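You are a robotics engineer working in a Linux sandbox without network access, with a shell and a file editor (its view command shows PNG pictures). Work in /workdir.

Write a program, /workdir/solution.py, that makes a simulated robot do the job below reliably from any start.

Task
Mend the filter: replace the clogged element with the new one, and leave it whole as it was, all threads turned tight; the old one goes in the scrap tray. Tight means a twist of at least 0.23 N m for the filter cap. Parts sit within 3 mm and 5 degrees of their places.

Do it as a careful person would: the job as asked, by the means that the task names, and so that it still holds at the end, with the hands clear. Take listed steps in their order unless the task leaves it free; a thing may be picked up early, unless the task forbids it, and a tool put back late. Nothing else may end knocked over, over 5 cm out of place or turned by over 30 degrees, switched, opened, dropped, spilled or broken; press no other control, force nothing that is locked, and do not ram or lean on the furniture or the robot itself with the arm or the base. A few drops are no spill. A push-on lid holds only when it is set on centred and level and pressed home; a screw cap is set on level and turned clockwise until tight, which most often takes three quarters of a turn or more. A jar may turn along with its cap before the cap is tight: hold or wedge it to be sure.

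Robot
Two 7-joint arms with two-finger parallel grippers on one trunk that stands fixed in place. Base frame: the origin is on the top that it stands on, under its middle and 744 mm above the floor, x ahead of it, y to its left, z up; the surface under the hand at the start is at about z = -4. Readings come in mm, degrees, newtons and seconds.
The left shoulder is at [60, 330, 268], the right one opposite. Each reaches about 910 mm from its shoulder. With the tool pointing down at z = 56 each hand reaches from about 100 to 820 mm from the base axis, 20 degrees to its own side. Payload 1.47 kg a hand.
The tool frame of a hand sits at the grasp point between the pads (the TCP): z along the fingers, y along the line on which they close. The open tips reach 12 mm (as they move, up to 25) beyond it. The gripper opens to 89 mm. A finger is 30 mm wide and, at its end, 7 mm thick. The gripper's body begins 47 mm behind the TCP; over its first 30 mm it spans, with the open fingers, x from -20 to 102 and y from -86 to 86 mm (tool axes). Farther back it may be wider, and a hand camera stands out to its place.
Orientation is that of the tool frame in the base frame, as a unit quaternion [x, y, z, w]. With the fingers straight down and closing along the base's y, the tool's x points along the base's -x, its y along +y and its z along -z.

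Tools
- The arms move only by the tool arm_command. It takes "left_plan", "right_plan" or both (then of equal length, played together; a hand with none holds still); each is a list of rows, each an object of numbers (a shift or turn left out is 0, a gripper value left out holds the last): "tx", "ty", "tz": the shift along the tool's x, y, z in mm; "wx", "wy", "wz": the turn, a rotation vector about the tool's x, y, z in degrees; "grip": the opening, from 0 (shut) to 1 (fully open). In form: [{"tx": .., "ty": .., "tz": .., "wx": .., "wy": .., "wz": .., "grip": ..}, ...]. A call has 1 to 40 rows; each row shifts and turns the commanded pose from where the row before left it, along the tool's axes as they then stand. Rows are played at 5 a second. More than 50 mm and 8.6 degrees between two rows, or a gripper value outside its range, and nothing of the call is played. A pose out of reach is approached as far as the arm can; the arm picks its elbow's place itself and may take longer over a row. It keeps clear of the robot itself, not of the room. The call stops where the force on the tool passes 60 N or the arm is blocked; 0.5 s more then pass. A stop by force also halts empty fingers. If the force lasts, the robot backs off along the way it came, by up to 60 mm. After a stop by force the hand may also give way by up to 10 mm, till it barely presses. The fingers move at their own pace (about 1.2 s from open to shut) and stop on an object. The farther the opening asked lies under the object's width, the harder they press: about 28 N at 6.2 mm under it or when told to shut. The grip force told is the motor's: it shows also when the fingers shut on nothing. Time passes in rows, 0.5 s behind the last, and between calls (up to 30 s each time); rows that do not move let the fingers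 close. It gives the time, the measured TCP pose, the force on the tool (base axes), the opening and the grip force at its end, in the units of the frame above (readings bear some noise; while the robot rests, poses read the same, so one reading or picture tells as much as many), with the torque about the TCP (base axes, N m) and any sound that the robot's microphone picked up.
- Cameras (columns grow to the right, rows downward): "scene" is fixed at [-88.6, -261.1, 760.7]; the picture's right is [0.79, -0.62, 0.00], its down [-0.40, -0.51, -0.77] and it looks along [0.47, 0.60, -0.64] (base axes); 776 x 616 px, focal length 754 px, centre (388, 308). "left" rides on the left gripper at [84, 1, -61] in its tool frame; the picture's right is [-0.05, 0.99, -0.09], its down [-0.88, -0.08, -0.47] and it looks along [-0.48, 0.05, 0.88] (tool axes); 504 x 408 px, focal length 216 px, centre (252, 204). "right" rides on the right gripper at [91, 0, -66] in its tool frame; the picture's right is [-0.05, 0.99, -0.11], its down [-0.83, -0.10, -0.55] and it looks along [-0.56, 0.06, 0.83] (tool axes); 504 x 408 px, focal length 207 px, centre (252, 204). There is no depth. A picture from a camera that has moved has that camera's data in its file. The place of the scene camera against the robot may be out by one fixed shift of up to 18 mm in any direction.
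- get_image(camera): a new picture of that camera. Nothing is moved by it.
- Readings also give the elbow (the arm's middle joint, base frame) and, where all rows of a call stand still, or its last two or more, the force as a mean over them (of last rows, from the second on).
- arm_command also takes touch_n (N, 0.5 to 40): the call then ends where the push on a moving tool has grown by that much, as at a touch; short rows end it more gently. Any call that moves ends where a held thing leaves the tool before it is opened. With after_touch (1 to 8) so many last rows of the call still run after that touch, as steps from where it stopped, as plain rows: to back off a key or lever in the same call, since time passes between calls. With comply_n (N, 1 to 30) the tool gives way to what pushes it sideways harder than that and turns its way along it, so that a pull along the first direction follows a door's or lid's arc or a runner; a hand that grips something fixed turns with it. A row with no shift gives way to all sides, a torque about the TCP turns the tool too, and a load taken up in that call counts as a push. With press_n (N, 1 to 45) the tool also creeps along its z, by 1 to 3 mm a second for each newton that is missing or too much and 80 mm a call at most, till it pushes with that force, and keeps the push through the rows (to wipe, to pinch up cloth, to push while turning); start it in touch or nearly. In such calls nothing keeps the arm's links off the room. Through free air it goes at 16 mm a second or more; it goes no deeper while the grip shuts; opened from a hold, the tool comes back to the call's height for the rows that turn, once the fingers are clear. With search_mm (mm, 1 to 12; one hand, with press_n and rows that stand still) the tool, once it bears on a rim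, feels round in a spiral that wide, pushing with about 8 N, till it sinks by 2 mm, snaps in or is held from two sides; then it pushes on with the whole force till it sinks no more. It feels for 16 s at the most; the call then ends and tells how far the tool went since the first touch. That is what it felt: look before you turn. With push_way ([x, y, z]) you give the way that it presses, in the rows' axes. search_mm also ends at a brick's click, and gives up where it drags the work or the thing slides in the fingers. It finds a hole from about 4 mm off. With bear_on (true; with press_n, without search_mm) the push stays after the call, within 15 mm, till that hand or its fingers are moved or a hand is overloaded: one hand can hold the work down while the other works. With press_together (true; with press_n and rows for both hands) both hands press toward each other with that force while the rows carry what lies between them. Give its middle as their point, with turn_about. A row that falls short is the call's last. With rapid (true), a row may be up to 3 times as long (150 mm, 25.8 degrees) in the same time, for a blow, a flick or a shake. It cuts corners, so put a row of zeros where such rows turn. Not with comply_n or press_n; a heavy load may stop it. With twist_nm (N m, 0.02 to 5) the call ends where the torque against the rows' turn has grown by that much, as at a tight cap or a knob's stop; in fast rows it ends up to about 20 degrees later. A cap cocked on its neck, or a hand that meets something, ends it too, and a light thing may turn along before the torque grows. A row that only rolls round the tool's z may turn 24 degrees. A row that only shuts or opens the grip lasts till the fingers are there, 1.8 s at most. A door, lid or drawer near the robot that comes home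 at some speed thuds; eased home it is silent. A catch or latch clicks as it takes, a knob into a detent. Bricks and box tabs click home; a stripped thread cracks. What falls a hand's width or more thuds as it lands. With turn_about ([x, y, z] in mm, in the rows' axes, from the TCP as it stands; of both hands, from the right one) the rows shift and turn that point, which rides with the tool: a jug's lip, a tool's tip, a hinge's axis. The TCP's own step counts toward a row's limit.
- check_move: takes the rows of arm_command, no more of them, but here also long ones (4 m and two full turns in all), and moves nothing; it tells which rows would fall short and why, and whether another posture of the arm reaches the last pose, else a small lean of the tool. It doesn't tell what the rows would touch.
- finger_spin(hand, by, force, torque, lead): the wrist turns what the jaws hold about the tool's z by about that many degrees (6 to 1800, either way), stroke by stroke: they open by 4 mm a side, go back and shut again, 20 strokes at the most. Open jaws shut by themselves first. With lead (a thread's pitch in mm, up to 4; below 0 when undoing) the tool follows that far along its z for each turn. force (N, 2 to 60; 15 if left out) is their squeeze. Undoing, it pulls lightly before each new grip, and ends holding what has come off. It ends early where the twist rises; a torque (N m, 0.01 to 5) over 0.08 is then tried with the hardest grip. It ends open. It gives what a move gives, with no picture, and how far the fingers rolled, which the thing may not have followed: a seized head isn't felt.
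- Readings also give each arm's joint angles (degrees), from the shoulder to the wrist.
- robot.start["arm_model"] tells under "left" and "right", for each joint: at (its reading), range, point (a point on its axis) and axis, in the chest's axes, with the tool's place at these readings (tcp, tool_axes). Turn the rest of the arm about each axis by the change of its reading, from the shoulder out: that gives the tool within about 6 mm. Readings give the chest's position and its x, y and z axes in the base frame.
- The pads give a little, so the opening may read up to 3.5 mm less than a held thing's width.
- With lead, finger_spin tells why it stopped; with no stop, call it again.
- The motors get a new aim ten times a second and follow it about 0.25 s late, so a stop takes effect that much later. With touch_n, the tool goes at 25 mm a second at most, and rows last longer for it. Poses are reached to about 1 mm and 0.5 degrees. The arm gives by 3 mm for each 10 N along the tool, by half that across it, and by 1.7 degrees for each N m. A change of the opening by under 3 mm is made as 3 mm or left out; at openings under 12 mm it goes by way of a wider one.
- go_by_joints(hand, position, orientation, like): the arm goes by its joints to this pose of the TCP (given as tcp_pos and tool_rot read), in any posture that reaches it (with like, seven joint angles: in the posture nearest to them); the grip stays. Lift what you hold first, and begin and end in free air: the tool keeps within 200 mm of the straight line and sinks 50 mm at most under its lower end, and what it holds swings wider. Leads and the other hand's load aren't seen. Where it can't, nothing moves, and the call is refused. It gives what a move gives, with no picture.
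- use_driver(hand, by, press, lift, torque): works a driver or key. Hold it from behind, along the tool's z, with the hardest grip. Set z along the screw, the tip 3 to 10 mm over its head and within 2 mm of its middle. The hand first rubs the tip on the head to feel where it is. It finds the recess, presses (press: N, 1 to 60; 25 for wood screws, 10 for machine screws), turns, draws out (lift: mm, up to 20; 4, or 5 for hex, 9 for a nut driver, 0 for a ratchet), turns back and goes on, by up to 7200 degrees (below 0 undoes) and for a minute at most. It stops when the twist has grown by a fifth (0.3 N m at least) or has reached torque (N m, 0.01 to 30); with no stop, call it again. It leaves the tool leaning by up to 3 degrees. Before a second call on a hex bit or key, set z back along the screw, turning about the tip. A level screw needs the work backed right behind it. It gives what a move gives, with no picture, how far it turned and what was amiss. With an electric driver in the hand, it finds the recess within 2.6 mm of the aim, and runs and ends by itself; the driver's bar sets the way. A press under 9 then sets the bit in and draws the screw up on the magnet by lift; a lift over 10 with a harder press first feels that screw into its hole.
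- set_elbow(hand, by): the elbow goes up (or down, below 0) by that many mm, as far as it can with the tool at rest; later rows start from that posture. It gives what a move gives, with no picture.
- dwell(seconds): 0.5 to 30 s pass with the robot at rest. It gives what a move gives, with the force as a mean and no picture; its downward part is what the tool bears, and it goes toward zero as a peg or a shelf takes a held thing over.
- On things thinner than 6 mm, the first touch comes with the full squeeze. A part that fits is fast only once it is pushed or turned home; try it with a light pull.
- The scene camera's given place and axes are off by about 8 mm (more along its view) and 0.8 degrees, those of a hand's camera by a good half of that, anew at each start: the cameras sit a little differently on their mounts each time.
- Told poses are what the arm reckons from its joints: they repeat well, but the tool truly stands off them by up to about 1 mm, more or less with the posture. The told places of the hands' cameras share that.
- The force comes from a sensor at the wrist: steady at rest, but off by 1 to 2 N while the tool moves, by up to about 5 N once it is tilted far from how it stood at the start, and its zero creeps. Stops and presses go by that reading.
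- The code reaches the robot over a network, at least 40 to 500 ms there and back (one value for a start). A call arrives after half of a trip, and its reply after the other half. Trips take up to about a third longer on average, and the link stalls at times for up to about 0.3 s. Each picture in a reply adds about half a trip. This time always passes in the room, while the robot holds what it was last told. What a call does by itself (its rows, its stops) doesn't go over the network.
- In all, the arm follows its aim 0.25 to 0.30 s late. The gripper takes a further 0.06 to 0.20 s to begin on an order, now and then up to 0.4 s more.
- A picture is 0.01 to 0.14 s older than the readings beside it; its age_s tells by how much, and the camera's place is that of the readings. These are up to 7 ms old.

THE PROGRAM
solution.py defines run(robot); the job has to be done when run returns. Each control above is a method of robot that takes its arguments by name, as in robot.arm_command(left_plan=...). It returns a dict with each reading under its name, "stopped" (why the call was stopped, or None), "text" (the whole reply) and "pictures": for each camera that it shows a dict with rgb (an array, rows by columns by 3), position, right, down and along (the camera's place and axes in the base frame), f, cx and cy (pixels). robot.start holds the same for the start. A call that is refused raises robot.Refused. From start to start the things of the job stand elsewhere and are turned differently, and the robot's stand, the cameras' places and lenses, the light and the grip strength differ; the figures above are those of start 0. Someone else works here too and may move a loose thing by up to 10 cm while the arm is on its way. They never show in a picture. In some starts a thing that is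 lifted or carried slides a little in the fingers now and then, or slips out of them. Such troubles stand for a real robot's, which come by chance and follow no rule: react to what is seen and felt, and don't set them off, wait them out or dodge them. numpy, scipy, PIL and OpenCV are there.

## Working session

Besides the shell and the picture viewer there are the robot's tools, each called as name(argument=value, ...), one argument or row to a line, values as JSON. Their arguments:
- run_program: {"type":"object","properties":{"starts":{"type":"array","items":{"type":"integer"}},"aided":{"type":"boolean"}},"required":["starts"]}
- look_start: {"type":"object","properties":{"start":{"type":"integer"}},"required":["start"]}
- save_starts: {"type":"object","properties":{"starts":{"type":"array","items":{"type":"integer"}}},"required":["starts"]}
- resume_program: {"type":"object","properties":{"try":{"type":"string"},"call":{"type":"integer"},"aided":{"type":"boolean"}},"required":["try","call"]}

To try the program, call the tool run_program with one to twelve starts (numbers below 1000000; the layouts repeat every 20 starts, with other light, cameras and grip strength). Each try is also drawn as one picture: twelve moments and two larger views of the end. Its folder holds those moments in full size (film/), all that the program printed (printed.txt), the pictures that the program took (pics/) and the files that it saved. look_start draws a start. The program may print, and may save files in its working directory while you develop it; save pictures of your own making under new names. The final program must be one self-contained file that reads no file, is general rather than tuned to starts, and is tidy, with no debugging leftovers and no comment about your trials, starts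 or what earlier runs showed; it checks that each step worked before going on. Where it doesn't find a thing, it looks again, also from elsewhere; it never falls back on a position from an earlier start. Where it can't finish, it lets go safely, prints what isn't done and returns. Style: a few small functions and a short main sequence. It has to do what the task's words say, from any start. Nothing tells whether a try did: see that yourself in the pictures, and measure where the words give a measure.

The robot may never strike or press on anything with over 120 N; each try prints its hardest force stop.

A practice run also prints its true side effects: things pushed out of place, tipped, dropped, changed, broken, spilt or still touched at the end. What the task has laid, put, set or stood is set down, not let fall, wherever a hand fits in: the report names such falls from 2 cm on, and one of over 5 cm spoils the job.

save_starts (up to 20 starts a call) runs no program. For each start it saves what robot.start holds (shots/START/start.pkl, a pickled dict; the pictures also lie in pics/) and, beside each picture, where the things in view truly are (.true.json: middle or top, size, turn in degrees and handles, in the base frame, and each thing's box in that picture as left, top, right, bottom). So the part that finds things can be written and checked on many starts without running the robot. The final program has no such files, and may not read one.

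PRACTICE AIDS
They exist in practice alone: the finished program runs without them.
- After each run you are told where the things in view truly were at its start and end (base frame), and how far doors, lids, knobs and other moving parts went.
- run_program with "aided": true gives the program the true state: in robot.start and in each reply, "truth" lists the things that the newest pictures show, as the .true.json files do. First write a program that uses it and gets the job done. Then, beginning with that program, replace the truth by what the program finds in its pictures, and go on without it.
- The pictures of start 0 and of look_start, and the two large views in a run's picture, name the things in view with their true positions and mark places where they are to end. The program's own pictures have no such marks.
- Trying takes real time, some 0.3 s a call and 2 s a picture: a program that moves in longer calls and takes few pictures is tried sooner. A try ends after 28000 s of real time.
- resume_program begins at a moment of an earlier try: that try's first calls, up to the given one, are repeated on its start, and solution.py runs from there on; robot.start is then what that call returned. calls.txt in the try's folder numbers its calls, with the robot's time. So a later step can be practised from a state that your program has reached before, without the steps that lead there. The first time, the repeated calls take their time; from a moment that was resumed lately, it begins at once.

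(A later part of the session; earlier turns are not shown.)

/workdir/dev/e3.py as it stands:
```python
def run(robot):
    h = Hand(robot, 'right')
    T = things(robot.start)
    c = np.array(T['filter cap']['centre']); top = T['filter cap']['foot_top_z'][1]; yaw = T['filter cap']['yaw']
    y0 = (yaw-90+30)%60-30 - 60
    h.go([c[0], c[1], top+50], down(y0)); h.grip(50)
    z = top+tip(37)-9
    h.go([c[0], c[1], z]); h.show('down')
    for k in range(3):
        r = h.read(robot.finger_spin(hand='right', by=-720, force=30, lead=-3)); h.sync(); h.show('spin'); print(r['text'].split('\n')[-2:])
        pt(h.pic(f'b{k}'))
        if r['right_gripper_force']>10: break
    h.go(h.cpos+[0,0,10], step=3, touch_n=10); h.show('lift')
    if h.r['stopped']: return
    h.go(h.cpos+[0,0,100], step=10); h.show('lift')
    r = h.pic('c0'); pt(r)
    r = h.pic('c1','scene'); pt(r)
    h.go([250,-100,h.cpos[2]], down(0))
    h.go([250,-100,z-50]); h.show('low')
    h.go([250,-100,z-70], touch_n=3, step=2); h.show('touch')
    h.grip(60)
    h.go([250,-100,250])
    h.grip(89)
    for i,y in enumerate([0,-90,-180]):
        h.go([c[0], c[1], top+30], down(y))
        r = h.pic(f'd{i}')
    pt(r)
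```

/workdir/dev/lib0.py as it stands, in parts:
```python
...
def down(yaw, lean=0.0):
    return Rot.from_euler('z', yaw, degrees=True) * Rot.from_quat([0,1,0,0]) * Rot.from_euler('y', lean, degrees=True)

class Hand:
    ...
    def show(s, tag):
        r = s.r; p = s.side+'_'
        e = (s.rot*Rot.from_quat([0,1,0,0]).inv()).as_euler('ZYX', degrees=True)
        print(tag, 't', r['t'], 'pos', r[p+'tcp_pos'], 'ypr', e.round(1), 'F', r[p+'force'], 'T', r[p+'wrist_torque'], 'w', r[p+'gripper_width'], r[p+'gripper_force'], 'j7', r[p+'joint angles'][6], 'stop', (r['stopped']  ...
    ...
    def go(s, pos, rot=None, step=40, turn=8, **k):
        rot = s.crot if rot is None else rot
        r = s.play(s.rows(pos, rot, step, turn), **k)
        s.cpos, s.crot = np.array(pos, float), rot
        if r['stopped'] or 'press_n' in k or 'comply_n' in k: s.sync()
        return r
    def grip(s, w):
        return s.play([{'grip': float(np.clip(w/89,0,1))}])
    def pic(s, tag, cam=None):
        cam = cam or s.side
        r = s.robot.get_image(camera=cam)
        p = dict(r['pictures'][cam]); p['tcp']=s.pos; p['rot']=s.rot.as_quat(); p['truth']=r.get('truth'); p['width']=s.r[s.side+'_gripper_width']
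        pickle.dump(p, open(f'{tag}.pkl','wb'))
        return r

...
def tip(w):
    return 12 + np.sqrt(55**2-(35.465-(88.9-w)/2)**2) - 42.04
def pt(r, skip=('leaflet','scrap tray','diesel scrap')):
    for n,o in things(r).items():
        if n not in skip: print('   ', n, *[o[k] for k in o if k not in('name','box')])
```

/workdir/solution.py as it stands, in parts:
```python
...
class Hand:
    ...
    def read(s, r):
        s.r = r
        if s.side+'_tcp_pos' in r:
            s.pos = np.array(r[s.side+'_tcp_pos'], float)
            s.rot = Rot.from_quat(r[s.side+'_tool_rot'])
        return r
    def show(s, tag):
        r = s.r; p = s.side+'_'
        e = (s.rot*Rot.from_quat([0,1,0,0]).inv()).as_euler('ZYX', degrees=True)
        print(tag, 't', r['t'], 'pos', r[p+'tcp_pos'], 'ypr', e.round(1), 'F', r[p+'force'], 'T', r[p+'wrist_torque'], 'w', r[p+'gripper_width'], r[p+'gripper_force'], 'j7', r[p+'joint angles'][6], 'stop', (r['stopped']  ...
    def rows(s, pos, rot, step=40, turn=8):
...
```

```bash
cd /workdir && grep -v "^    " runs/005_start0/printed.txt | cut -c1-140 | head -22; cat > dev/pk.py <<'EOF'
import sys,pickle
from PIL import Image, ImageDraw
# usage: pk.py out cols scale x0 y0 x1 y1 dir names...
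out, cols, sc = sys.argv[1], int(sys.argv[2]), float(sys.argv[3]); box=tuple(map(int,sys.argv[4:8])); d=sys.argv[8]; fs = sys.argv[9:]
w,h=int((box[2]-box[0])*sc),int((box[3]-box[1])*sc)
W=Image.new('RGB',(w*cols,h*((len(fs)+cols-1)//cols)))
for i,f in enumerate(fs):
    im=Image.fromarray(pickle.load(open(f'{d}/{f}.pkl','rb'))['rgb']).crop(box).resize((w,h),Image.LANCZOS); ImageDraw.Draw(im).text((3,3),f,fill=(255,255,0))
    W.paste(im,(w*(i%cols),h*(i//cols)))
W.save(out)
EOF
python3 dev/pk.py pics/t.png 4 2.2 140 90 350 290 runs/005_start0 ret_lift ret_over ret_put s1 str_lift str_over s2 old_lift s3 s4 s5 new_held
```

```text
at t 111.7 pos [290.4, 159.3, 141.9] ypr [-29.9  -0.   -0.1] F [-0.5, -0.3, -0.1] T [0.05, -0.07, 0.0] w 49.5 0.2 j7 -106.2 stop  {}
grip ret t 113.2 pos [290.4, 159.6, 142.4] ypr [-29.9  -0.   -0.1] F [-0.3, -0.4, 0.1] T [0.06, -0.05, 0.0] w 33.5 28.0 j7 -106.2 stop  {}
lift3 t 114.4 pos [290.4, 159.6, 145.6] ypr [-29.9   0.    0. ] F [-0.6, -0.4, -0.1] T [0.07, -0.08, 0.0] w 33.5 28.0 j7 -106.0 stop  {}
lift10 t 115.9 pos [290.2, 159.7, 152.5] ypr [-29.9  -0.   -0.1] F [-0.4, -0.5, -0.2] T [0.09, -0.05, 0.01] w 33.5 28.3 j7 -105.7 stop  {}
up t 117.7 pos [290.5, 160.5, 221.5] ypr [-29.9   0.    0. ] F [-0.6, -0.6, -0.3] T [0.1, -0.08, 0.0] w 33.5 28.3 j7 -102.5 stop  {}
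put ret t 124.2 pos [400.9, -119.4, 23.9] ypr [-29.9   0.1  -0.3] F [-0.5, -0.6, 0.6] T [0.08, -0.06, 0.0] w 33.5 27.8 j7 -85.8 stop stopped
at t 138.0 pos [290.9, 159.2, 128.9] ypr [-29.9  -0.    0.4] F [-0.4, -0.4, 0.1] T [0.07, -0.06, 0.0] w 60.5 0.0 j7 -106.5 stop  {}
grip str t 140.0 pos [290.9, 159.1, 128.9] ypr [-29.9  -0.    0.4] F [-0.4, -0.5, 0.2] T [0.08, -0.05, 0.0] w 44.8 27.8 j7 -106.5 stop  {}
lift3 t 141.3 pos [290.3, 159.0, 132.0] ypr [-30.   -0.    0.4] F [-0.5, -0.6, -0.3] T [0.11, -0.06, -0.01] w 44.8 27.5 j7 -106.3 stop  {}
lift10 t 142.7 pos [290.4, 159.1, 138.8] ypr [-29.9  -0.    0.4] F [-0.3, -0.6, -0.5] T [0.09, -0.04, -0.01] w 44.8 27.5 j7 -105.9 stop  {}
up t 144.7 pos [290.2, 158.5, 221.0] ypr [-29.9  -0.    0.4] F [-0.3, -0.5, -0.3] T [0.09, -0.04, 0.0] w 44.8 27.0 j7 -102.0 stop  {}
put str t 152.0 pos [380.3, -200.6, 21.5] ypr [-29.9  -0.    0.4] F [-0.2, -0.7, 0.2] T [0.12, -0.04, 0.01] w 44.8 27.6 j7 -84.1 stop stoppe
at t 167.8 pos [290.8, 160.2, 101.0] ypr [-30.1  -0.1  -0.2] F [-0.4, -0.5, 0.2] T [0.09, -0.05, 0.01] w 66.8 0.1 j7 -109.2 stop  {}
grip old t 169.8 pos [290.8, 160.1, 101.5] ypr [-30.1  -0.1  -0.2] F [-0.4, -0.7, 0.3] T [0.11, -0.06, 0.01] w 50.5 27.2 j7 -109.2 stop  {}
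lift3 t 171.1 pos [291.2, 160.1, 104.2] ypr [-30.1  -0.1  -0.2] F [-0.4, -0.7, -0.5] T [0.11, -0.04, 0.0] w 50.5 27.0 j7 -108.4 stop  {}
lift10 t 172.5 pos [290.9, 160.0, 111.6] ypr [-30.1  -0.1  -0.2] F [-0.6, -1.2, -0.4] T [0.07, -0.06, 0.0] w 50.5 26.8 j7 -107.9 stop  {}
up t 175.1 pos [291.3, 160.4, 219.0] ypr [-30.1  -0.1  -0.2] F [-0.3, -0.8, -0.4] T [0.13, -0.04, 0.0] w 50.5 27.5 j7 -102.8 stop  {}
put old t 181.1 pos [380.0, 21.7, 65.7] ypr [-30.1  -0.   -0.1] F [-0.3, -0.6, 0.2] T [0.13, -0.06, 0.01] w 50.5 26.8 j7 -126.7 stop stopped
at t 202.9 pos [269.5, 303.2, 63.0] ypr [-30.3  -0.1  -0.2] F [-0.6, -0.6, 0.1] T [0.1, -0.07, 0.0] w 66.8 0.1 j7 -89.4 stop  {}
grip new t 204.9 pos [269.6, 303.4, 63.5] ypr [-30.3  -0.1  -0.1] F [-0.5, -0.7, 0.4] T [0.12, -0.07, 0.0] w 50.8 27.1 j7 -89.4 stop  {}
lift3 t 206.3 pos [269.5, 303.3, 66.6] ypr [-30.3  -0.1  -0.1] F [-0.6, -0.6, -0.3] T [0.1, -0.08, 0.0] w 50.8 27.2 j7 -89.4 stop  {}
lift10 t 207.8 pos [269.7, 303.2, 74.2] ypr [-30.3  -0.1  -0.1] F [-0.5, -0.9, -0.4] T [0.14, -0.06, 0.01] w 50.8 27.3 j7 -88.5 stop  {}
```

View /workdir/pics/t.png

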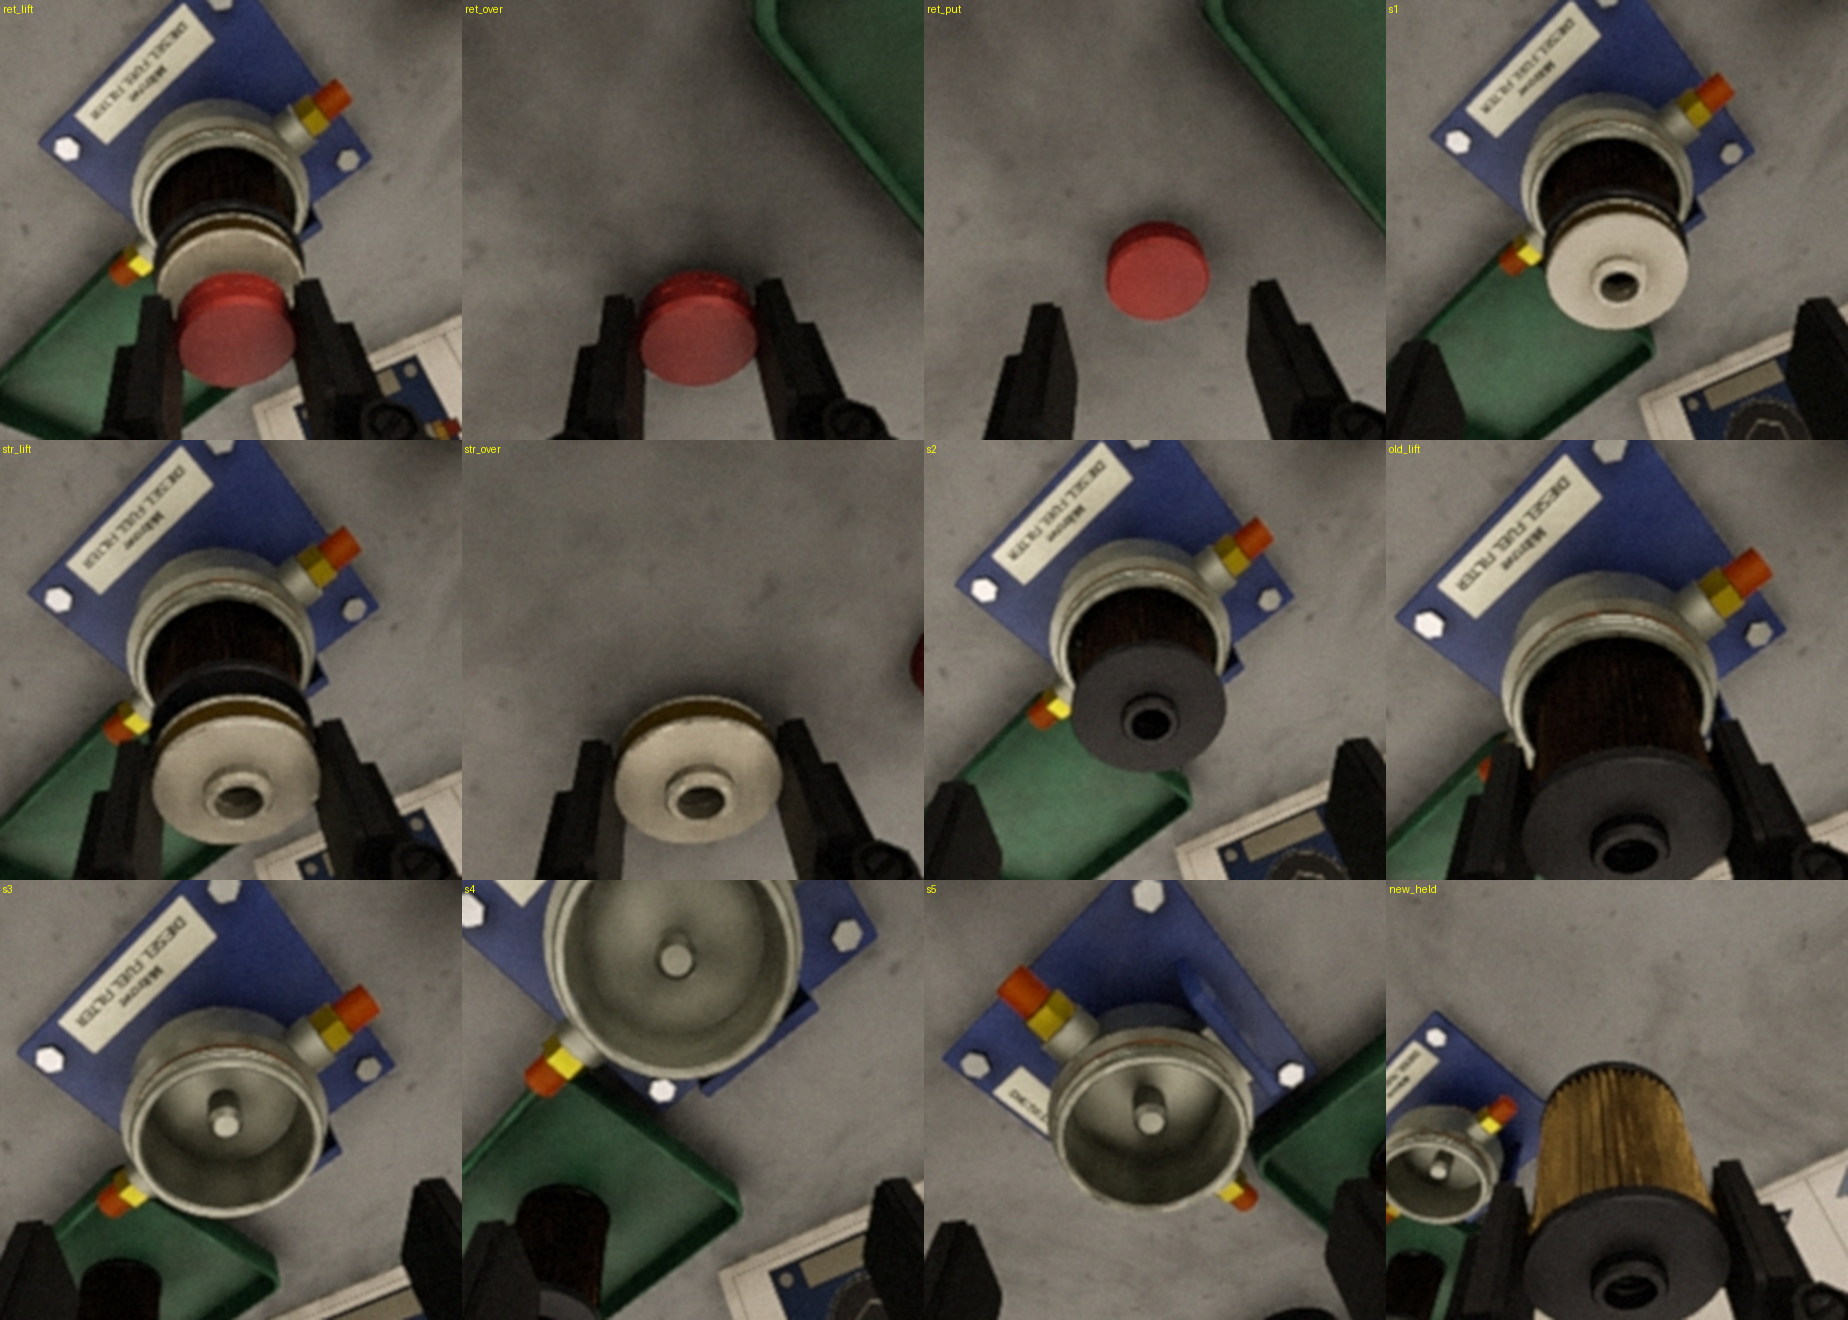

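```bash
cd /workdir && cat > dev/e5.py <<'EOF'
def take(h, xy, tipz, d, tag, yaw=-30):
    z = tipz+tip(d)
    h.go([*xy, max(h.cpos[2],200)], down(yaw)); h.grip(d+16)
    h.go([*xy, z+20]); h.go([*xy, z], step=4, touch_n=4)
    h.grip(0); h.show('grip '+tag)
    h.go([*xy, 260], step=15)
def probe(h, c, z, high, offs, d):
    for o in offs:
        xy = np.array(c)+o
        h.go([*xy, z+high]); h.go(h.cpos)
        h.go([*xy, z-4], step=2, touch_n=4); h.show(f'off {o} exp {z:.1f}')
    h.grip(d+16); h.go([*xy, z+30]); h.go([*xy, 220])
def run(robot):
    h = Hand(robot, 'right')
    c = [290.4,159.8]
    h.go([*c,220])
    probe(h, c, 102.5, 45, [(5,0),(3.5,0),(2.5,0),(1.5,0),(-1.5,0),(-2.5,0),(0,0)], 51)
    take(h, [380.3,-200.6], -2, 45, 'str'); h.go([*c,220])
    probe(h, c, 128.9, 10, [(4,0),(3,0),(2,0),(1,0),(-1,0),(-2,0),(-3,0),(0,0)], 45)
    take(h, [400.9,-119.4], -2, 34, 'ret'); h.go([*c,220])
    probe(h, c, 142, 10, [(4,0),(3,0),(2,0),(1,0),(-1,0),(-2,0),(-3,0),(0,0)], 34)
    pt(h.pic('x'))
    take(h, [250.3,-99.7], 80, 37, 'cap', 0); h.go([*c,260])
    probe(h, c, 165.5, 30, [(4,0),(3,0),(2,0),(1,0),(-1,0),(-2,0),(-3,0),(0,0)], -16)
    pt(h.pic('x'))
EOF
cat dev/lib0.py dev/e5.py > solution.py
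```

```text
(no output)
```

resume_program(
  try="005_start0",
  call=81,
  aided=true,
)

```text
start 0: the program ran to its end; ended at 389 s after 129 calls; force stops 0; side effects: diesel lid is still touched; picture: runs/006_start0/film.png
truly, at the start (base frame, mm): new element middle [270.0, 303.0, 32.0], turned -62.0 degrees; filter cap middle [290.0, 160.0, 103.0], turned 177.0 degrees; diesel scrap top [379.0, 22.0, 0.0], turned -79.0 degrees; scrap tray middle [379.0, 22.0, 8.0], turned -79.0 degrees; leaflet middle [578.0, 256.0, 121.0], turned -94.0 degrees
truly, at the end (base frame, mm): new element middle [270.0, 303.0, 32.0], turned -62.0 degrees; strainer middle [291.0, 160.0, 111.0], turned -81.0 degrees; filter cap middle [290.0, 160.0, 156.0], turned -151.0 degrees; clogged element middle [291.0, 160.0, 72.0], turned -81.0 degrees; diesel scrap top [380.0, 23.0, 0.0], turned -79.0 degrees; scrap tray middle [380.0, 23.0, 8.0], turned -79.0 degrees; leaflet middle [578.0, 256.0, 121.0], turned -94.0 degrees
.0]
    filter cap [250.0, -100.0, 42.0] [74.0, 74.0, 93.0] -149.0 0 [-4.0, 89.0]
    clogged element [290.0, 160.0, 72.0] [51.0, 51.0, 73.0] -80.0 0 [35.0, 108.0]
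grip cap t 339.4 pos [250.8, -100.0, 103.6] ypr [0.3 0.1 0.3] F [-0.3, -0.4, 0.0] T [0.12, -0.03, 0.0] w 37.5 26.9 j7 -154.2 stop  {}
off (4, 0) exp 165.5 t 351.3 pos [291.8, 159.9, 170.7] ypr [0.6 0.3 0. ] F [-2.9, -2.7, 1.1] T [0.16, -0.04, -0.01] w 37.5 27.0 j7 -96.3 stop stopped in row 15 (right hand): the force on the tool changed by as much as was asked; the {}
off (3, 0) exp 165.5 t 356.1 pos [295.8, 160.1, 174.3] ypr [0.1 0.3 0. ] F [-0.1, -0.7, 0.3] T [0.11, -0.03, 0.01] w 37.5 27.5 j7 -96.4 stop stopped in row 13 (right hand): the force on the tool changed by as much as was asked; the {}
off (2, 0) exp 165.5 t 361.2 pos [291.8, 159.9, 171.0] ypr [0.1 0.3 0. ] F [-0.3, -0.5, 0.1] T [0.08, -0.02, 0.02] w 37.5 26.8 j7 -96.1 stop stopped in row 14 (right hand): the force on the tool changed by as much as was asked; the {}
off (1, 0) exp 165.5 t 366.3 pos [291.9, 159.7, 171.2] ypr [0.1 0.3 0. ] F [-0.3, -0.4, 0.4] T [0.08, -0.03, 0.01] w 37.5 26.7 j7 -96.2 stop stopped in row 14 (right hand): the force on the tool changed by as much as was asked; the {}
off (-1, 0) exp 165.5 t 371.3 pos [291.2, 159.7, 171.6] ypr [0.  0.2 0.1] F [1.9, 0.6, -0.4] T [0.12, 0.02, -0.02] w 37.5 27.2 j7 -96.1 stop stopped in row 14 (right hand): the force on the tool changed by as much as was asked; the {}
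off (-2, 0) exp 165.5 t 376.3 pos [285.9, 159.5, 174.5] ypr [0.1 0.1 0. ] F [0.0, -1.0, 0.3] T [0.06, -0.08, -0.01] w 37.5 27.4 j7 -95.9 stop stopped in row 14 (right hand): the force on the tool changed by as much as was asked; the {}
off (-3, 0) exp 165.5 t 381.3 pos [290.2, 159.8, 172.2] ypr [-0.1  0.1  0.1] F [2.2, 0.5, -0.2] T [0.1, 0.03, 0.0] w 37.5 27.5 j7 -96.1 stop stopped in row 13 (right hand): the force on the tool changed by as much as was asked; the {}
off (0, 0) exp 165.5 t 386.3 pos [289.9, 159.5, 172.6] ypr [-0.1  0.   0.3] F [2.4, -0.6, -0.5] T [0.23, -0.01, -0.02] w 37.5 27.2 j7 -96.1 stop stopped in row 14 (right hand): the force on the tool changed by as much as was asked; the {}
    new element [270.0, 303.0, 32.0] [51.0, 51.0, 73.0] -62.0 0 [-4.0, 68.0]
    strainer [291.0, 160.0, 111.0] [45.0, 45.0, 16.0] -81.0 0 [103.0, 119.0]
    filter cap [290.0, 160.0, 156.0] [74.0, 74.0, 93.0] -151.0 1 [109.0, 203.0]
    clogged element [291.0, 160.0, 72.0] [51.0, 51.0, 73.0] -81.0 0 [35.0, 108.0]
```

```bash
cd /workdir && grep -v "^    " runs/006_start0/printed.txt | cut -c1-150 | head -27
```

```text
off (5, 0) exp 102.5 t 189.1 pos [295.2, 160.0, 117.9] ypr [-30.1   0.1  -0.1] F [-1.1, -0.9, 0.6] T [0.09, -0.02, 0.0] w 50.5 26.8 j7 -108.2 stop sto
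off (3.5, 0) exp 102.5 t 194.9 pos [293.1, 159.6, 115.5] ypr [-30.1   0.2  -0.3] F [-1.4, -0.8, 0.6] T [0.09, 0.0, 0.0] w 50.5 27.2 j7 -108.2 stop sto
off (2.5, 0) exp 102.5 t 201.1 pos [292.6, 159.9, 115.0] ypr [-30.1   0.2  -0.3] F [-1.6, -1.1, 0.4] T [0.1, -0.02, 0.02] w 50.5 26.8 j7 -108.4 stop s
off (1.5, 0) exp 102.5 t 207.1 pos [292.1, 159.9, 114.9] ypr [-30.1   0.1  -0.3] F [-0.6, -0.8, -0.2] T [0.13, -0.09, 0.0] w 50.5 27.0 j7 -108.4 stop 
off (-1.5, 0) exp 102.5 t 214.4 pos [290.4, 159.7, 101.5] ypr [-30.1  -0.1  -0.1] F [1.0, -1.0, 0.6] T [0.1, -0.15, 0.01] w 50.5 26.9 j7 -109.1 stop s
off (-2.5, 0) exp 102.5 t 220.6 pos [288.1, 159.5, 116.3] ypr [-30.1  -0.1  -0.1] F [1.1, -1.0, 0.9] T [0.12, -0.16, 0.0] w 50.5 27.1 j7 -108.2 stop s
off (0, 0) exp 102.5 t 228.1 pos [290.2, 159.8, 101.6] ypr [-30.1  -0.1  -0.2] F [0.6, -0.9, 0.7] T [0.11, -0.08, 0.01] w 50.5 26.7 j7 -109.4 stop sto
grip str t 240.8 pos [378.6, -200.2, 20.6] ypr [-30.    0.3   0.2] F [-0.3, -0.5, 0.4] T [0.08, -0.04, 0.01] w 44.8 26.9 j7 -121.5 stop  {}
off (4, 0) exp 128.9 t 252.7 pos [293.8, 160.1, 132.9] ypr [-30.    0.3   0.2] F [-0.4, -0.6, 0.7] T [0.1, -0.03, 0.0] w 44.8 26.9 j7 -108.9 stop stop
off (3, 0) exp 128.9 t 256.0 pos [293.2, 159.7, 132.8] ypr [-30.1   0.3   0.1] F [-0.4, -0.7, 0.7] T [0.12, -0.07, 0.0] w 44.8 27.6 j7 -108.8 stop sto
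off (2, 0) exp 128.9 t 259.6 pos [291.8, 160.2, 130.9] ypr [-30.    0.3   0.1] F [-0.7, -1.1, 0.7] T [0.15, -0.03, 0.0] w 44.8 26.7 j7 -108.8 stop sto
off (1, 0) exp 128.9 t 263.4 pos [291.7, 159.9, 130.4] ypr [-30.    0.3   0.1] F [-0.8, -0.9, 0.9] T [0.17, -0.02, 0.0] w 44.8 26.5 j7 -108.9 stop sto
off (-1, 0) exp 128.9 t 267.3 pos [290.5, 159.0, 128.2] ypr [-30.1   0.3   0.2] F [-0.5, -0.9, 0.1] T [0.15, -0.04, 0.0] w 44.8 26.8 j7 -108.9 stop st
off (-2, 0) exp 128.9 t 271.4 pos [288.4, 160.2, 128.1] ypr [-30.1   0.3   0.2] F [-0.3, -0.7, 0.7] T [0.16, -0.07, 0.0] w 44.8 26.9 j7 -108.7 stop st
off (-3, 0) exp 128.9 t 274.8 pos [286.3, 160.1, 132.0] ypr [-30.    0.4   0. ] F [-0.4, -0.8, -0.3] T [0.13, -0.04, 0.0] w 44.8 27.1 j7 -108.3 stop s
off (0, 0) exp 128.9 t 278.7 pos [290.8, 159.9, 127.8] ypr [-30.1   0.3   0.2] F [-1.1, -0.6, 0.6] T [0.15, -0.04, 0.0] w 44.8 26.4 j7 -109.1 stop sto
grip ret t 291.8 pos [401.4, -120.1, 23.2] ypr [-30.   -0.3  -0.2] F [-0.5, -0.9, 0.2] T [0.15, -0.06, 0.0] w 33.5 27.7 j7 -96.3 stop  {}
off (4, 0) exp 142.0 t 301.8 pos [294.9, 158.6, 146.5] ypr [-30.   -0.4  -0.1] F [-0.4, -0.8, 0.5] T [0.15, -0.03, 0.0] w 33.5 27.7 j7 -109.3 stop sto
off (3, 0) exp 142.0 t 305.3 pos [293.2, 160.0, 144.7] ypr [-30.   -0.4  -0.1] F [-0.6, -1.1, 0.6] T [0.13, -0.04, 0.01] w 33.5 27.8 j7 -109.2 stop st
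off (2, 0) exp 142.0 t 309.0 pos [292.1, 160.2, 142.1] ypr [-30.   -0.4  -0.1] F [-0.5, -0.9, 0.4] T [0.14, -0.08, 0.01] w 33.5 28.0 j7 -109.2 stop st
off (1, 0) exp 142.0 t 312.8 pos [292.1, 159.2, 141.5] ypr [-30.1  -0.3  -0.2] F [-0.4, -0.6, 0.5] T [0.11, -0.04, 0.01] w 33.5 27.6 j7 -109.2 stop st
off (-1, 0) exp 142.0 t 316.7 pos [289.3, 159.7, 141.4] ypr [-30.   -0.4  -0.1] F [-0.3, -0.8, 0.2] T [0.14, -0.06, 0.0] w 33.5 28.1 j7 -109.0 stop st
off (-2, 0) exp 142.0 t 320.4 pos [288.8, 159.6, 143.8] ypr [-30.   -0.4  -0.1] F [-0.4, -0.7, -0.3] T [0.12, -0.04, 0.01] w 33.5 27.9 j7 -108.8 stop 
off (-3, 0) exp 142.0 t 323.9 pos [287.3, 160.1, 144.5] ypr [-30.   -0.4  -0.1] F [0.0, -1.3, 0.8] T [0.1, -0.1, 0.0] w 33.5 27.7 j7 -108.6 stop stopp
off (0, 0) exp 142.0 t 327.6 pos [289.7, 159.9, 142.0] ypr [-30.   -0.4  -0.1] F [-0.3, -0.6, 0.4] T [0.08, -0.03, 0.0] w 33.5 27.9 j7 -109.0 stop sto
grip cap t 339.4 pos [250.8, -100.0, 103.6] ypr [0.3 0.1 0.3] F [-0.3, -0.4, 0.0] T [0.12, -0.03, 0.0] w 37.5 26.9 j7 -154.2 stop  {}
off (4, 0) exp 165.5 t 351.3 pos [291.8, 159.9, 170.7] ypr [0.6 0.3 0. ] F [-2.9, -2.7, 1.1] T [0.16, -0.04, -0.01] w 37.5 27.0 j7 -96.3 stop stopped 
```

```bash
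cd /workdir && cat > dev/a1.py <<'EOF'
import numpy as np, cv2, pickle, time
from scipy.spatial.transform import Rotation as Rot

LOG = open('log.txt','w')
def log(*a):
    print(*a, file=LOG); LOG.flush()
def tool_rot(yaw, lean=0.0):
    return Rot.from_euler('ZXY', [yaw, 180, lean], degrees=True)
def tip(w):
    return np.sqrt(55**2-(w/2-9)**2) - 30
def wrap(a, period=360):
    return (a+period/2) % period - period/2
TRUTH = {}
def upd(r):
    for o in r.get('truth', []): TRUTH[o['name']] = o

class Arm:
    n = 0
    def __init__(s, robot, side):
        s.robot, s.side = robot, side
        s.shoulder = np.array(robot.start['arm_model'][side]['point'][0][:2])
        s.read(robot.start)
        m = robot.start['arm_model'][side]
        s.yaw = s.azimuth(s.pos) + m['at'][6]*m['axis'][6][2]
        s.read(robot.start)
    yaw = 0.0
    def azimuth(s, p):
        return np.degrees(np.arctan2(p[1]-s.shoulder[1], p[0]-s.shoulder[0]))
    def read(s, r):
        s.r = r; p = s.side+'_'
        s.pos = np.array(r[p+'tcp_pos'], float); s.rot = Rot.from_quat(r[p+'tool_rot'])
        s.force = np.array(r[p+'force']); s.torque = np.array(r[p+'wrist_torque']); s.width = r[p+'gripper_width']
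        y = s.rot.apply([0,1,0]); h = np.degrees(np.arctan2(y[0], -y[1]))
        s.yaw += wrap(h-s.yaw)
        z = (tool_rot(s.yaw).inv()*s.rot).apply([0,0,1]); s.lean = np.degrees(np.arctan2(z[0], z[2]))
        s.stopped = r['stopped']
        extra = {k:v for k,v in r.items() if not k.startswith(('left_','right_','chest','stopped in','right joints','left joints')) and k not in('t','text','pictures','truth','stopped','arm_model')}
        if extra or (s.stopped and 'as was asked' not in s.stopped): s.show('EVENT'); log('    ', s.stopped, extra); print('EVENT', r['t'], s.stopped, extra)
    def show(s, tag):
        r = s.r; p = s.side+'_'
        log(tag, 't', r['t'], 'pos', r[p+'tcp_pos'], 'yl', round(s.yaw,1), round(s.lean,1), 'F', r[p+'force'], 'T', r[p+'wrist_torque'], 'w', r[p+'gripper_width'], r[p+'gripper_force'], 'j', np.round(r[p+'joint angles']).astype(int).tolist(), 'STOP' if s.stopped else '')
    def rows(s, ways, step=40, turn=8):
        a = np.r_[s.pos, s.yaw, s.lean]; p, R = s.pos, s.rot; out = []
        for b in np.array(ways, float):
            n = max(1, int(np.ceil(max(np.linalg.norm((b-a)[:3])/step, np.linalg.norm((b-a)[3:])/turn))))
            for q in np.linspace(a, b, n+1)[1:]:
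                R2 = tool_rot(*q[3:])
                out.append(dict(zip(('tx','ty','tz','wx','wy','wz'), map(float, [*R.inv().apply(q[:3]-p), *(R.inv()*R2).as_rotvec(degrees=True)]))))
                p, R = q[:3], R2
            a = b
        return out
    def play(s, rows, **k):
        for i in range(0, len(rows), 40):
            s.read(s.robot.arm_command(**{s.side+'_plan': rows[i:i+40]}, **k))
            if s.stopped: break
        return s.stopped
    def go(s, *ways, step=40, turn=8, **k):
        return s.play(s.rows(ways, step, turn), **k)
    def shift(s, d, step=10, **k):
        n = max(1, int(np.ceil(np.linalg.norm(d)/step)))
        return s.play([dict(zip(('tx','ty','tz'), map(float, s.rot.inv().apply(d)/n)))]*n, **k)
    def roll(s, by, step=20, lead=0, **k):
        n = max(1, int(np.ceil(abs(by)/step)))
        row = {'wz': float(by/n)}
        if lead: row['tz'] = float(lead*by/360/n)
        return s.play([row]*n, **k)
    def settle(s, p):
        es = []
        for _ in range(4):
            e = np.array(p[:3])-s.pos; es.append(e.round(1).tolist())
            if np.linalg.norm(e[:2]) < .3: break
            s.shift(e*[1,1,0])
        log('   settle', es)
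    def travel(s, p, z=250):
        s.go([*s.pos[:2], max(z, s.pos[2]), s.yaw, s.lean], [*p[:2], max(z,p[2]), *p[3:]], p)
    def check(s, *ways):
        r = s.robot.check_move(**{s.side+'_plan': s.rows(ways, 150, 40)})
        return r['text']
    def grip(s, w):
        return s.play([{'grip': float(np.clip(w/89,0,1))}])
    def pic(s, tag, cam=None):
        cam = cam or s.side
        r = s.robot.get_image(camera=cam); upd(r)
        p = dict(r['pictures'][cam]); p['tcp']=s.pos; p['rot']=s.rot.as_quat(); p['truth']=dict(TRUTH); p['width']=s.width; p['side']=cam
        Arm.n += 1
        pickle.dump(p, open(f'{Arm.n:03d}_{tag}.pkl','wb'))

def foot(name):
    o = TRUTH[name]; return np.array([*o['centre'][:2], o['foot_top_z'][0]])
def pose_for(h, p):
    r = np.linalg.norm(p[:2]-h.shoulder); az = h.azimuth(p); sg = -1 if h.side=='right' else 1
    if r > 640: return az, min(45, 12+(r-640)/5)
    if r < 260: return az - sg*150, 20
    if np.linalg.norm(p[:2]) < 220: return az+sg*70, 0
    return az+sg*100, 0
def take(h, name, up, yl=None):
    d = TRUTH[name]['size'][0]
    for _ in range(3):
        f = foot(name); yaw, lean = yl or pose_for(h, f)
        if name == 'filter cap':
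            d = TRUTH[name]['size'][0]*.51; yaw += wrap(TRUTH[name]['yaw']-90-yaw, 60)
        p = f + [0,0,up] - tool_rot(yaw, lean).apply([0,0,tip(d)])
        if lean: p = f + [0,0,up+8] - tool_rot(yaw, lean).apply([0,0,tip(d)-15])
        h.travel([*p+[0,0,55], yaw, lean]); h.grip(89); h.pic('before_'+name); h.show('hover '+name)
        if np.linalg.norm(foot(name)-f) < 2: break
        print('MOVED', name, f, foot(name), h.r['t'])
    h.grip(d+16)
    h.go([*p+[0,0,10], yaw, lean], step=5, touch_n=4); h.settle(p); h.go([*p, yaw, lean], step=4, touch_n=4); h.pic('around_'+name)
    if np.linalg.norm(foot(name)-f) > 2: print('MOVED LATE', name, f, foot(name), h.r['t'])
    h.grip(0); h.show('grip '+name); h.pic('grip_'+name)
    h.off = h.rot.inv().apply(foot(name)-h.pos)
    h.shift([0,0,20], step=4); h.shift([0,0,(290 if name=='filter cap' else 220)-h.pos[2]], step=15); h.show('lifted')
    inhand(h, name, 'up')
def inhand(h, name, tag):
    h.pic(tag+'_'+name)
    off = h.rot.inv().apply(foot(name)-h.pos)
    log('  inhand', tag, name, (off-h.off).round(1), TRUTH[name]['tilt'])
    if np.linalg.norm(off-h.off) > 2 or TRUTH[name]['tilt']>1: print('SLID', tag, name, (off-h.off).round(1), TRUTH[name]['tilt'], h.r['t']); h.off = off
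    if h.width < 10: h.pic('lost','scene'); print(TRUTH[name]); raise StopIteration
def put(h, name, f, yaw, high=8, release=True):
    lean = round(h.lean) if abs(h.lean)>3 else 0
    p = f - tool_rot(yaw, lean).apply(h.off)
    h.travel([*p+[0,0,high+15], yaw, lean], z=h.pos[2]); h.show('over'); inhand(h, name, 'over')
    p = f - tool_rot(yaw, lean).apply(h.off)
    h.settle(p); h.go([*p+[0,0,min(high,22)], yaw, lean], step=5, touch_n=5); h.settle(p)
    h.shift([0,0,p[2]-4-h.pos[2]], step=2, touch_n=7); h.show(f'put {name} exp {p.round(1)}')
    if release and h.pos[2]-p[2] > 2.2:
        h.play([{}]*3, press_n=8, search_mm=4, push_way=h.rot.inv().apply([0,0,-1]).tolist()); h.show('searched')
    h.pic('set_'+name)
    if release:
        h.grip(h.width+14); h.shift([0,0,50]); h.grip(89); h.pic('after_'+name); log('   ', TRUTH[name])
def spots(h, c):
    g = np.mgrid[130:600:10, -450:450:10].reshape(2,-1).T.astype(float)
    def box(o):
        q = Rot.from_euler('z', -o['yaw'], degrees=True).apply(np.c_[g-o['centre'][:2], np.zeros(len(g))])[:,:2]
        return np.linalg.norm(np.maximum(abs(q)-np.array(o['size'][:2])/2, 0), axis=1)
    r = np.linalg.norm(g-h.shoulder, axis=1)
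    ok = (r>270)&(r<630)
    if 'leaflet' in TRUTH: ok &= box(TRUTH['leaflet'])>80
    else: ok &= (g[:,0]<c[0]+60)&(abs(g[:,1]-c[1])<(130 if c[0]>450 else 400))
    t = TRUTH['diesel scrap']; ok &= box(dict(t, centre=t['top']))>60
    for q, rad in [(c[:2],150),(foot('new element')[:2],140),([0,0],200),([60,330],220),([60,-330],220)]: ok &= np.linalg.norm(g-q,axis=1)>rad
    out = []
    for rad in (150, 85, 85):
        i = np.argmin(np.where(ok, np.linalg.norm(g-c[:2],axis=1), 1e9)); out.append(g[i]); ok &= np.linalg.norm(g-g[i],axis=1)>rad
    return out
def job(robot):
    upd(robot.start)
    L, h = Arm(robot, 'left'), Arm(robot, 'right')
    L.show('L'); h.show('R')
    for a, sg in ((h,-1),(L,1)):
        p = [300, sg*170, 420]
        a.go([*p, a.yaw+wrap(180-a.yaw), 0]); a.show('survey')
    L.pic('survey'); h.pic('survey')
    L.go([330, 330, 420, L.yaw+34, 0]); L.pic('survey')
    L.go([235, 630, 420, L.yaw+60, 0]); L.show('park')
    cap = TRUTH['filter cap']; c = foot('filter cap'); top = cap['foot_top_z'][1]; S = cap['size'][2]/93; z0 = foot('new element')[2]
    az = h.azimuth(c)
    for rel, dx, z in [(-130,0,260),(-130,0,top+25),(-45,-50,top+40),(45,0,top+25),(130,-50,top+40),(130,0,top+25)]:
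        h.go([*(np.r_[c[:2], z]+tool_rot(az+rel).apply([dx,0,0])), az+rel, 0]); h.show('cal'); h.pic('cal')
    h.go([*c[:2], top+35, h.yaw, 0]); h.grip(0); h.shift([0,0,-20], step=1.5, touch_n=3); h.show('touch'); h.pic('touch'); h.shift([0,0,15]); h.grip(55)
    y0 = az-120; y0 += wrap(cap['yaw']-90-y0, 60)
    h.roll(h.yaw-y0)
    p = [*c[:2], top+tip(38)-9*S]
    h.go([*p[:2], p[2]+12, y0, 0]); h.settle(p); h.shift([0,0,p[2]-h.pos[2]], step=3, touch_n=4); h.show('at hex')
    for k in range(6):
        h.grip(0); h.show('grip')
        h.roll(-240, step=8, lead=3, twist_nm=1.5); h.show('turned')
        z = h.pos[2]; h.shift([0,0,10], step=2, touch_n=5); h.show('pull')
        if not h.stopped: break
        h.grip(56); h.roll(240); h.shift([0,0,z-h.pos[2]]); h.settle(p)
    h.pic('grip_filter cap'); h.off = h.rot.inv().apply(foot('filter cap')-h.pos)
    h.shift([0,0,90*S], step=8); inhand(h, 'filter cap', 'up')
    sp = spots(h, c); log(sp)
    fy = az-100
    f = np.r_[sp[0], z0]; put(h, 'filter cap', f, pose_for(h, f)[0])
    h.travel([*c[:2], top+30, fy, 0]); h.pic('stack')
    seats = {}
    for name, q in (('retainer', sp[1]), ('strainer', sp[2])):
        seats[name] = foot(name)
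        take(h, name, 2.5, (fy,0)); f = np.r_[q, z0]; put(h, name, f, pose_for(h, f)[0])
    seats['new element'] = foot('clogged element')
    f = np.array(TRUTH['diesel scrap']['top']); yaw, lean = pose_for(h, f)
    take(h, 'clogged element', 45*S, (az if lean else fy, lean))
    put(h, 'clogged element', f, yaw, high=30)
    if np.linalg.norm(f-TRUTH['diesel scrap']['top'])>3: print('TRAY MOVED')
    h.travel([*c[:2], 130, fy, 0]); h.pic('bowl')
    take(h, 'new element', 45*S); put(h, 'new element', seats['new element'], az if abs(h.lean)>3 else fy, high=40)
    for name in ('strainer', 'retainer'):
        take(h, name, 2.5); put(h, name, seats[name], fy)
    take(h, 'filter cap', 84*S); put(h, 'filter cap', c, az+120, high=80*S, release=False)
    for k in range(6):
        h.roll(240, step=8, lead=3, twist_nm=0.15); h.show('screw')
        if h.stopped: break
        h.grip(56); h.roll(-240); h.settle(c); h.grip(0); h.show('grip')
    for k in range(12):
        h.play([{}]*3); h.show('hold')
        if abs(h.torque[2])>.4: break
        h.roll(2, step=1)
    h.pic('tight'); log(TRUTH['filter cap'], cap)
    h.grip(60); h.shift([0,0,100], step=20)
def run(robot):
    try: job(robot)
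    except StopIteration: print('lost')
EOF
cp dev/a1.py solution.py
```

```text
(no output)
```

run_program(
  starts=[21,33],
  aided=true,
)

```text
start 21: the program ran to its end; ended at 62 s after 40 calls; force stops 0; side effects: none; picture: runs/007_start21/film.png
truly, at the start (base frame, mm): new element middle [220.0, 249.0, 37.0], turned -85.0 degrees; filter cap middle [245.0, 57.0, 109.0], turned -93.0 degrees; diesel scrap top [258.0, -142.0, 3.0], turned -64.0 degrees; leaflet middle [534.0, -79.0, 135.0], turned -99.0 degrees
truly, at the end (base frame, mm): new element middle [220.0, 249.0, 37.0], turned -85.0 degrees; filter cap middle [245.0, 57.0, 109.0], turned -93.0 degrees; diesel scrap top [258.0, -142.0, 3.0], turned -64.0 degrees; scrap tray middle [258.0, -142.0, 11.0], turned -64.0 degrees; leaflet middle [534.0, -79.0, 135.0], turned -99.0 degrees
EVENT 19.2 None {'right hand out of reach, approached as far as the arm can': "row 11 (row 11: the arm would meet the robot's body; short by 1.0 mm and 4.0 degrees)"}
EVENT 20.2 None {'right hand out of reach, approached as far as the arm can': "row 1 (row 1: the arm would meet the robot's body; short by 2.0 mm and 8.0 degrees)"}
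EVENT 21.6 None {'right hand out of reach, approached as far as the arm can': "row 1 (row 1: the arm would meet the robot's body; short by 3.0 mm and 8.0 degrees)"}
EVENT 23.0 None {'right hand out of reach, approached as far as the arm can': "row 1 (row 1: the arm would meet the robot's body; short by 5.0 mm and 8.0 degrees)"}
EVENT 24.4 None {'right hand out of reach, approached as far as the arm can': "row 1 (row 1: the arm would meet the robot's body; short by 18.0 mm and 4.0 degrees)"}
EVENT 25.7 None {'right hand out of reach, approached as far as the arm can': "row 1 (row 1: the arm would meet the robot's body; short by 25.0 mm and 6.0 degrees)"}
EVENT 27.1 None {'right hand out of reach, approached as far as the arm can': "row 1 (row 1: the arm would meet the robot's body; short by 20.0 mm and 0.0 degrees)"}
EVENT 37.5 None {'right hand out of reach, approached as far as the arm can': "row 1 (row 1: the arm would meet the robot's body; short by 0.0 mm and 19.0 degrees)"}
EVENT 38.5 None {'right hand out of reach, approached as far as the arm can': "row 1 (row 1: the arm would meet the robot's body; short by 1.0 mm and 8.0 degrees)"}
EVENT 39.5 None {'right hand out of reach, approached as far as the arm can': "row 1 (row 1: the arm would meet the robot's body; short by 5.0 mm and 0.0 degrees)"}
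EVENT 40.5 None {'right hand out of reach, approached as far as the arm can': "row 1 (row 1: the arm would meet the robot's body; short by 5.0 mm and 0.0 degrees)"}
EVENT 41.4 None {'right hand out of reach, approached as far as the arm can': "row 1 (row 1: the arm would meet the robot's body; short by 5.0 mm and 0.0 degrees)"}
EVENT 42.4 None {'right hand out of reach, approached as far as the arm can': "row 1 (row 1: the arm would meet the robot's body; short by 5.0 mm and 0.0 degrees)"}
SLID up filter cap [-0.  -0.2 94.1] 0 61.2
{'name': 'filter cap', 'centre': [245.0, 57.0, 109.0], 'size': [76.0, 76.0, 97.0], 'yaw': -93.0, 'tilt': 0, 'foot_top_z': [60.0, 157.0]}
lost

start 33: the program ran to its end; ended at 57 s after 36 calls; force stops 0; side effects: none; picture: runs/007_start33/film.png
truly, at the start (base frame, mm): new element middle [178.0, 124.0, 38.0], turned 15.0 degrees; filter cap middle [243.0, 20.0, 113.0], turned 31.0 degrees; diesel scrap top [118.0, -168.0, 3.0], turned -94.0 degrees; leaflet middle [523.0, 116.0, 130.0], turned -107.0 degrees
truly, at the end (base frame, mm): new element middle [178.0, 124.0, 38.0], turned 15.0 degrees; filter cap middle [243.0, 20.0, 113.0], turned 31.0 degrees; diesel scrap top [118.0, -168.0, 3.0], turned -94.0 degrees; leaflet middle [523.0, 116.0, 130.0], turned -107.0 degrees; scrap tray middle [118.0, -168.0, 12.0], turned -94.0 degrees
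EVENT 18.8 None {'right hand out of reach, approached as far as the arm can': "row 12 (row 12: the arm would meet the robot's body; short by 0.0 mm and 3.0 degrees)"}
EVENT 19.8 None {'right hand out of reach, approached as far as the arm can': "row 1 (row 1: the arm would meet the robot's body; short by 2.0 mm and 8.0 degrees)"}
EVENT 21.1 None {'right hand out of reach, approached as far as the arm can': "row 1 (row 1: the arm would meet the robot's body; short by 3.0 mm and 8.0 degrees)"}
EVENT 22.5 None {'right hand out of reach, approached as far as the arm can': "row 1 (row 1: the arm would meet the robot's body; short by 5.0 mm and 8.0 degrees)"}
EVENT 23.9 None {'right hand out of reach, approached as far as the arm can': "row 1 (row 1: the arm would meet the robot's body; short by 32.0 mm and 5.0 degrees)"}
EVENT 25.3 None {'right hand out of reach, approached as far as the arm can': "row 1 (row 1: the arm would meet the robot's body; short by 27.0 mm and 5.0 degrees)"}
EVENT 26.9 None {'right hand out of reach, approached as far as the arm can': "row 2 (row 2: the arm would meet the robot's body; short by 22.0 mm and 0.0 degrees)"}
EVENT 37.0 None {'right hand out of reach, approached as far as the arm can': "row 1 (row 1: the arm would meet the robot's body; short by 0.0 mm and 19.0 degrees)"}
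EVENT 38.0 None {'right hand out of reach, approached as far as the arm can': "row 1 (row 1: the arm would meet the robot's body; short by 1.0 mm and 8.0 degrees)"}
SLID up filter cap [-0.3  0.  96.5] 0 56.0
{'name': 'filter cap', 'centre': [243.0, 20.0, 113.0], 'size': [79.0, 79.0, 100.0], 'yaw': 31.0, 'tilt': 0, 'foot_top_z': [63.0, 163.0]}
lost
```

```bash
cd /workdir && grep -v "^  " runs/007_start21/log.txt | cut -c1-190 | sed 's/F \[.*\] w/w/' | head -32
```

```text
L t 0.0 pos [326.2, 216.2, 415.9] yl -179.9 -0.1 w 88.9 0.0 j [65, -39, -24, 115, -15, 100, -138] 
R t 0.0 pos [457.1, -74.9, 416.5] yl 180.1 0.0 w 88.9 0.0 j [26, 2, 7, 84, 0, 94, -147] 
survey t 1.9 pos [299.4, -169.8, 419.8] yl 180.0 0.0 w 88.9 0.0 j [26, -33, 5, 115, 3, 98, -150] 
survey t 3.0 pos [300.1, 170.1, 419.8] yl -179.9 -0.1 w 88.9 0.0 j [66, -36, -19, 115, -11, 100, -132] 
park t 8.9 pos [235.5, 629.6, 419.7] yl -86.1 -0.1 w 88.9 0.0 j [27, -49, -46, 104, -35, 110, -107] 
cal t 15.8 pos [245.4, 56.8, 258.6] yl 294.2 0.3 w 88.9 0.0 j [-32, -56, 68, 117, 50, 92, 90] 
EVENT t 19.2 pos [245.6, 56.7, 240.8] yl 209.9 0.1 w 88.9 0.0 j [-33, -60, 69, 119, 54, 92, 172] 
EVENT t 20.2 pos [245.4, 56.8, 240.8] yl 210.0 0.1 w 88.9 0.1 j [-33, -60, 69, 119, 54, 92, 172] 
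cal t 20.2 pos [245.4, 56.8, 240.8] yl 210.0 0.1 w 88.9 0.1 j [-33, -60, 69, 119, 54, 92, 172] 
EVENT t 21.6 pos [245.4, 56.8, 240.8] yl 210.0 0.1 w 88.9 0.1 j [-33, -60, 69, 119, 54, 92, 172] 
cal t 21.6 pos [245.4, 56.8, 240.8] yl 210.0 0.1 w 88.9 0.1 j [-33, -60, 69, 119, 54, 92, 172] 
EVENT t 23.0 pos [245.4, 56.8, 240.8] yl 210.0 0.1 w 88.9 0.0 j [-33, -60, 69, 119, 54, 92, 172] 
cal t 23.0 pos [245.4, 56.8, 240.8] yl 210.0 0.1 w 88.9 0.0 j [-33, -60, 69, 119, 54, 92, 172] 
EVENT t 24.4 pos [256.4, 59.4, 230.2] yl 206.2 0.2 w 88.9 0.1 j [-34, -58, 71, 119, 54, 89, 175] 
cal t 24.4 pos [256.4, 59.4, 230.2] yl 206.2 0.2 w 88.9 0.1 j [-34, -58, 71, 119, 54, 89, 175] 
EVENT t 25.7 pos [256.3, 59.4, 230.4] yl 206.3 0.1 w 88.9 0.0 j [-34, -58, 71, 119, 54, 89, 175] 
cal t 25.7 pos [256.3, 59.4, 230.4] yl 206.3 0.1 w 88.9 0.0 j [-34, -58, 71, 119, 54, 89, 175] 
EVENT t 27.1 pos [256.3, 59.4, 230.4] yl 206.3 0.1 w 88.9 0.0 j [-34, -58, 71, 119, 54, 89, 175] 
touch t 32.9 pos [256.1, 60.0, 216.1] yl 206.3 0.2 w 0.0 22.4 j [-34, -58, 73, 120, 54, 87, 175] 
EVENT t 37.5 pos [256.4, 59.8, 231.3] yl 206.3 0.1 w 54.2 0.0 j [-34, -58, 71, 119, 54, 89, 175] 
EVENT t 38.5 pos [256.4, 59.8, 231.3] yl 206.3 0.1 w 54.2 0.0 j [-34, -58, 71, 119, 54, 89, 175] 
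EVENT t 39.5 pos [255.4, 59.7, 231.6] yl 206.3 0.1 w 54.2 0.1 j [-34, -58, 71, 119, 54, 89, 176] 
EVENT t 40.5 pos [255.5, 59.6, 231.5] yl 206.3 0.1 w 54.2 0.2 j [-34, -58, 71, 119, 54, 89, 176] 
EVENT t 41.4 pos [255.5, 59.6, 231.5] yl 206.3 0.1 w 54.2 0.1 j [-34, -58, 71, 119, 54, 89, 176] 
EVENT t 42.4 pos [255.5, 59.6, 231.5] yl 206.3 0.1 w 54.2 0.1 j [-34, -58, 71, 119, 54, 89, 176] 
at hex t 47.2 pos [255.8, 60.1, 194.5] yl 206.3 0.2 w 54.2 0.0 j [-34, -58, 76, 122, 56, 84, 175] 
grip t 49.0 pos [255.6, 60.3, 195.6] yl 206.3 0.1 w 0.0 22.6 j [-34, -58, 76, 122, 55, 84, 175] 
turned t 55.8 pos [255.6, 60.4, 198.3] yl 86.5 -0.0 w 0.0 22.8 j [-2, -10, 63, 127, 10, 58, -31] 
pull t 57.6 pos [256.0, 59.4, 207.8] yl 86.3 -0.0 w 0.0 22.9 j [-1, -11, 62, 126, 11, 60, -32] 
```

View /workdir/runs/007_start21/film.png

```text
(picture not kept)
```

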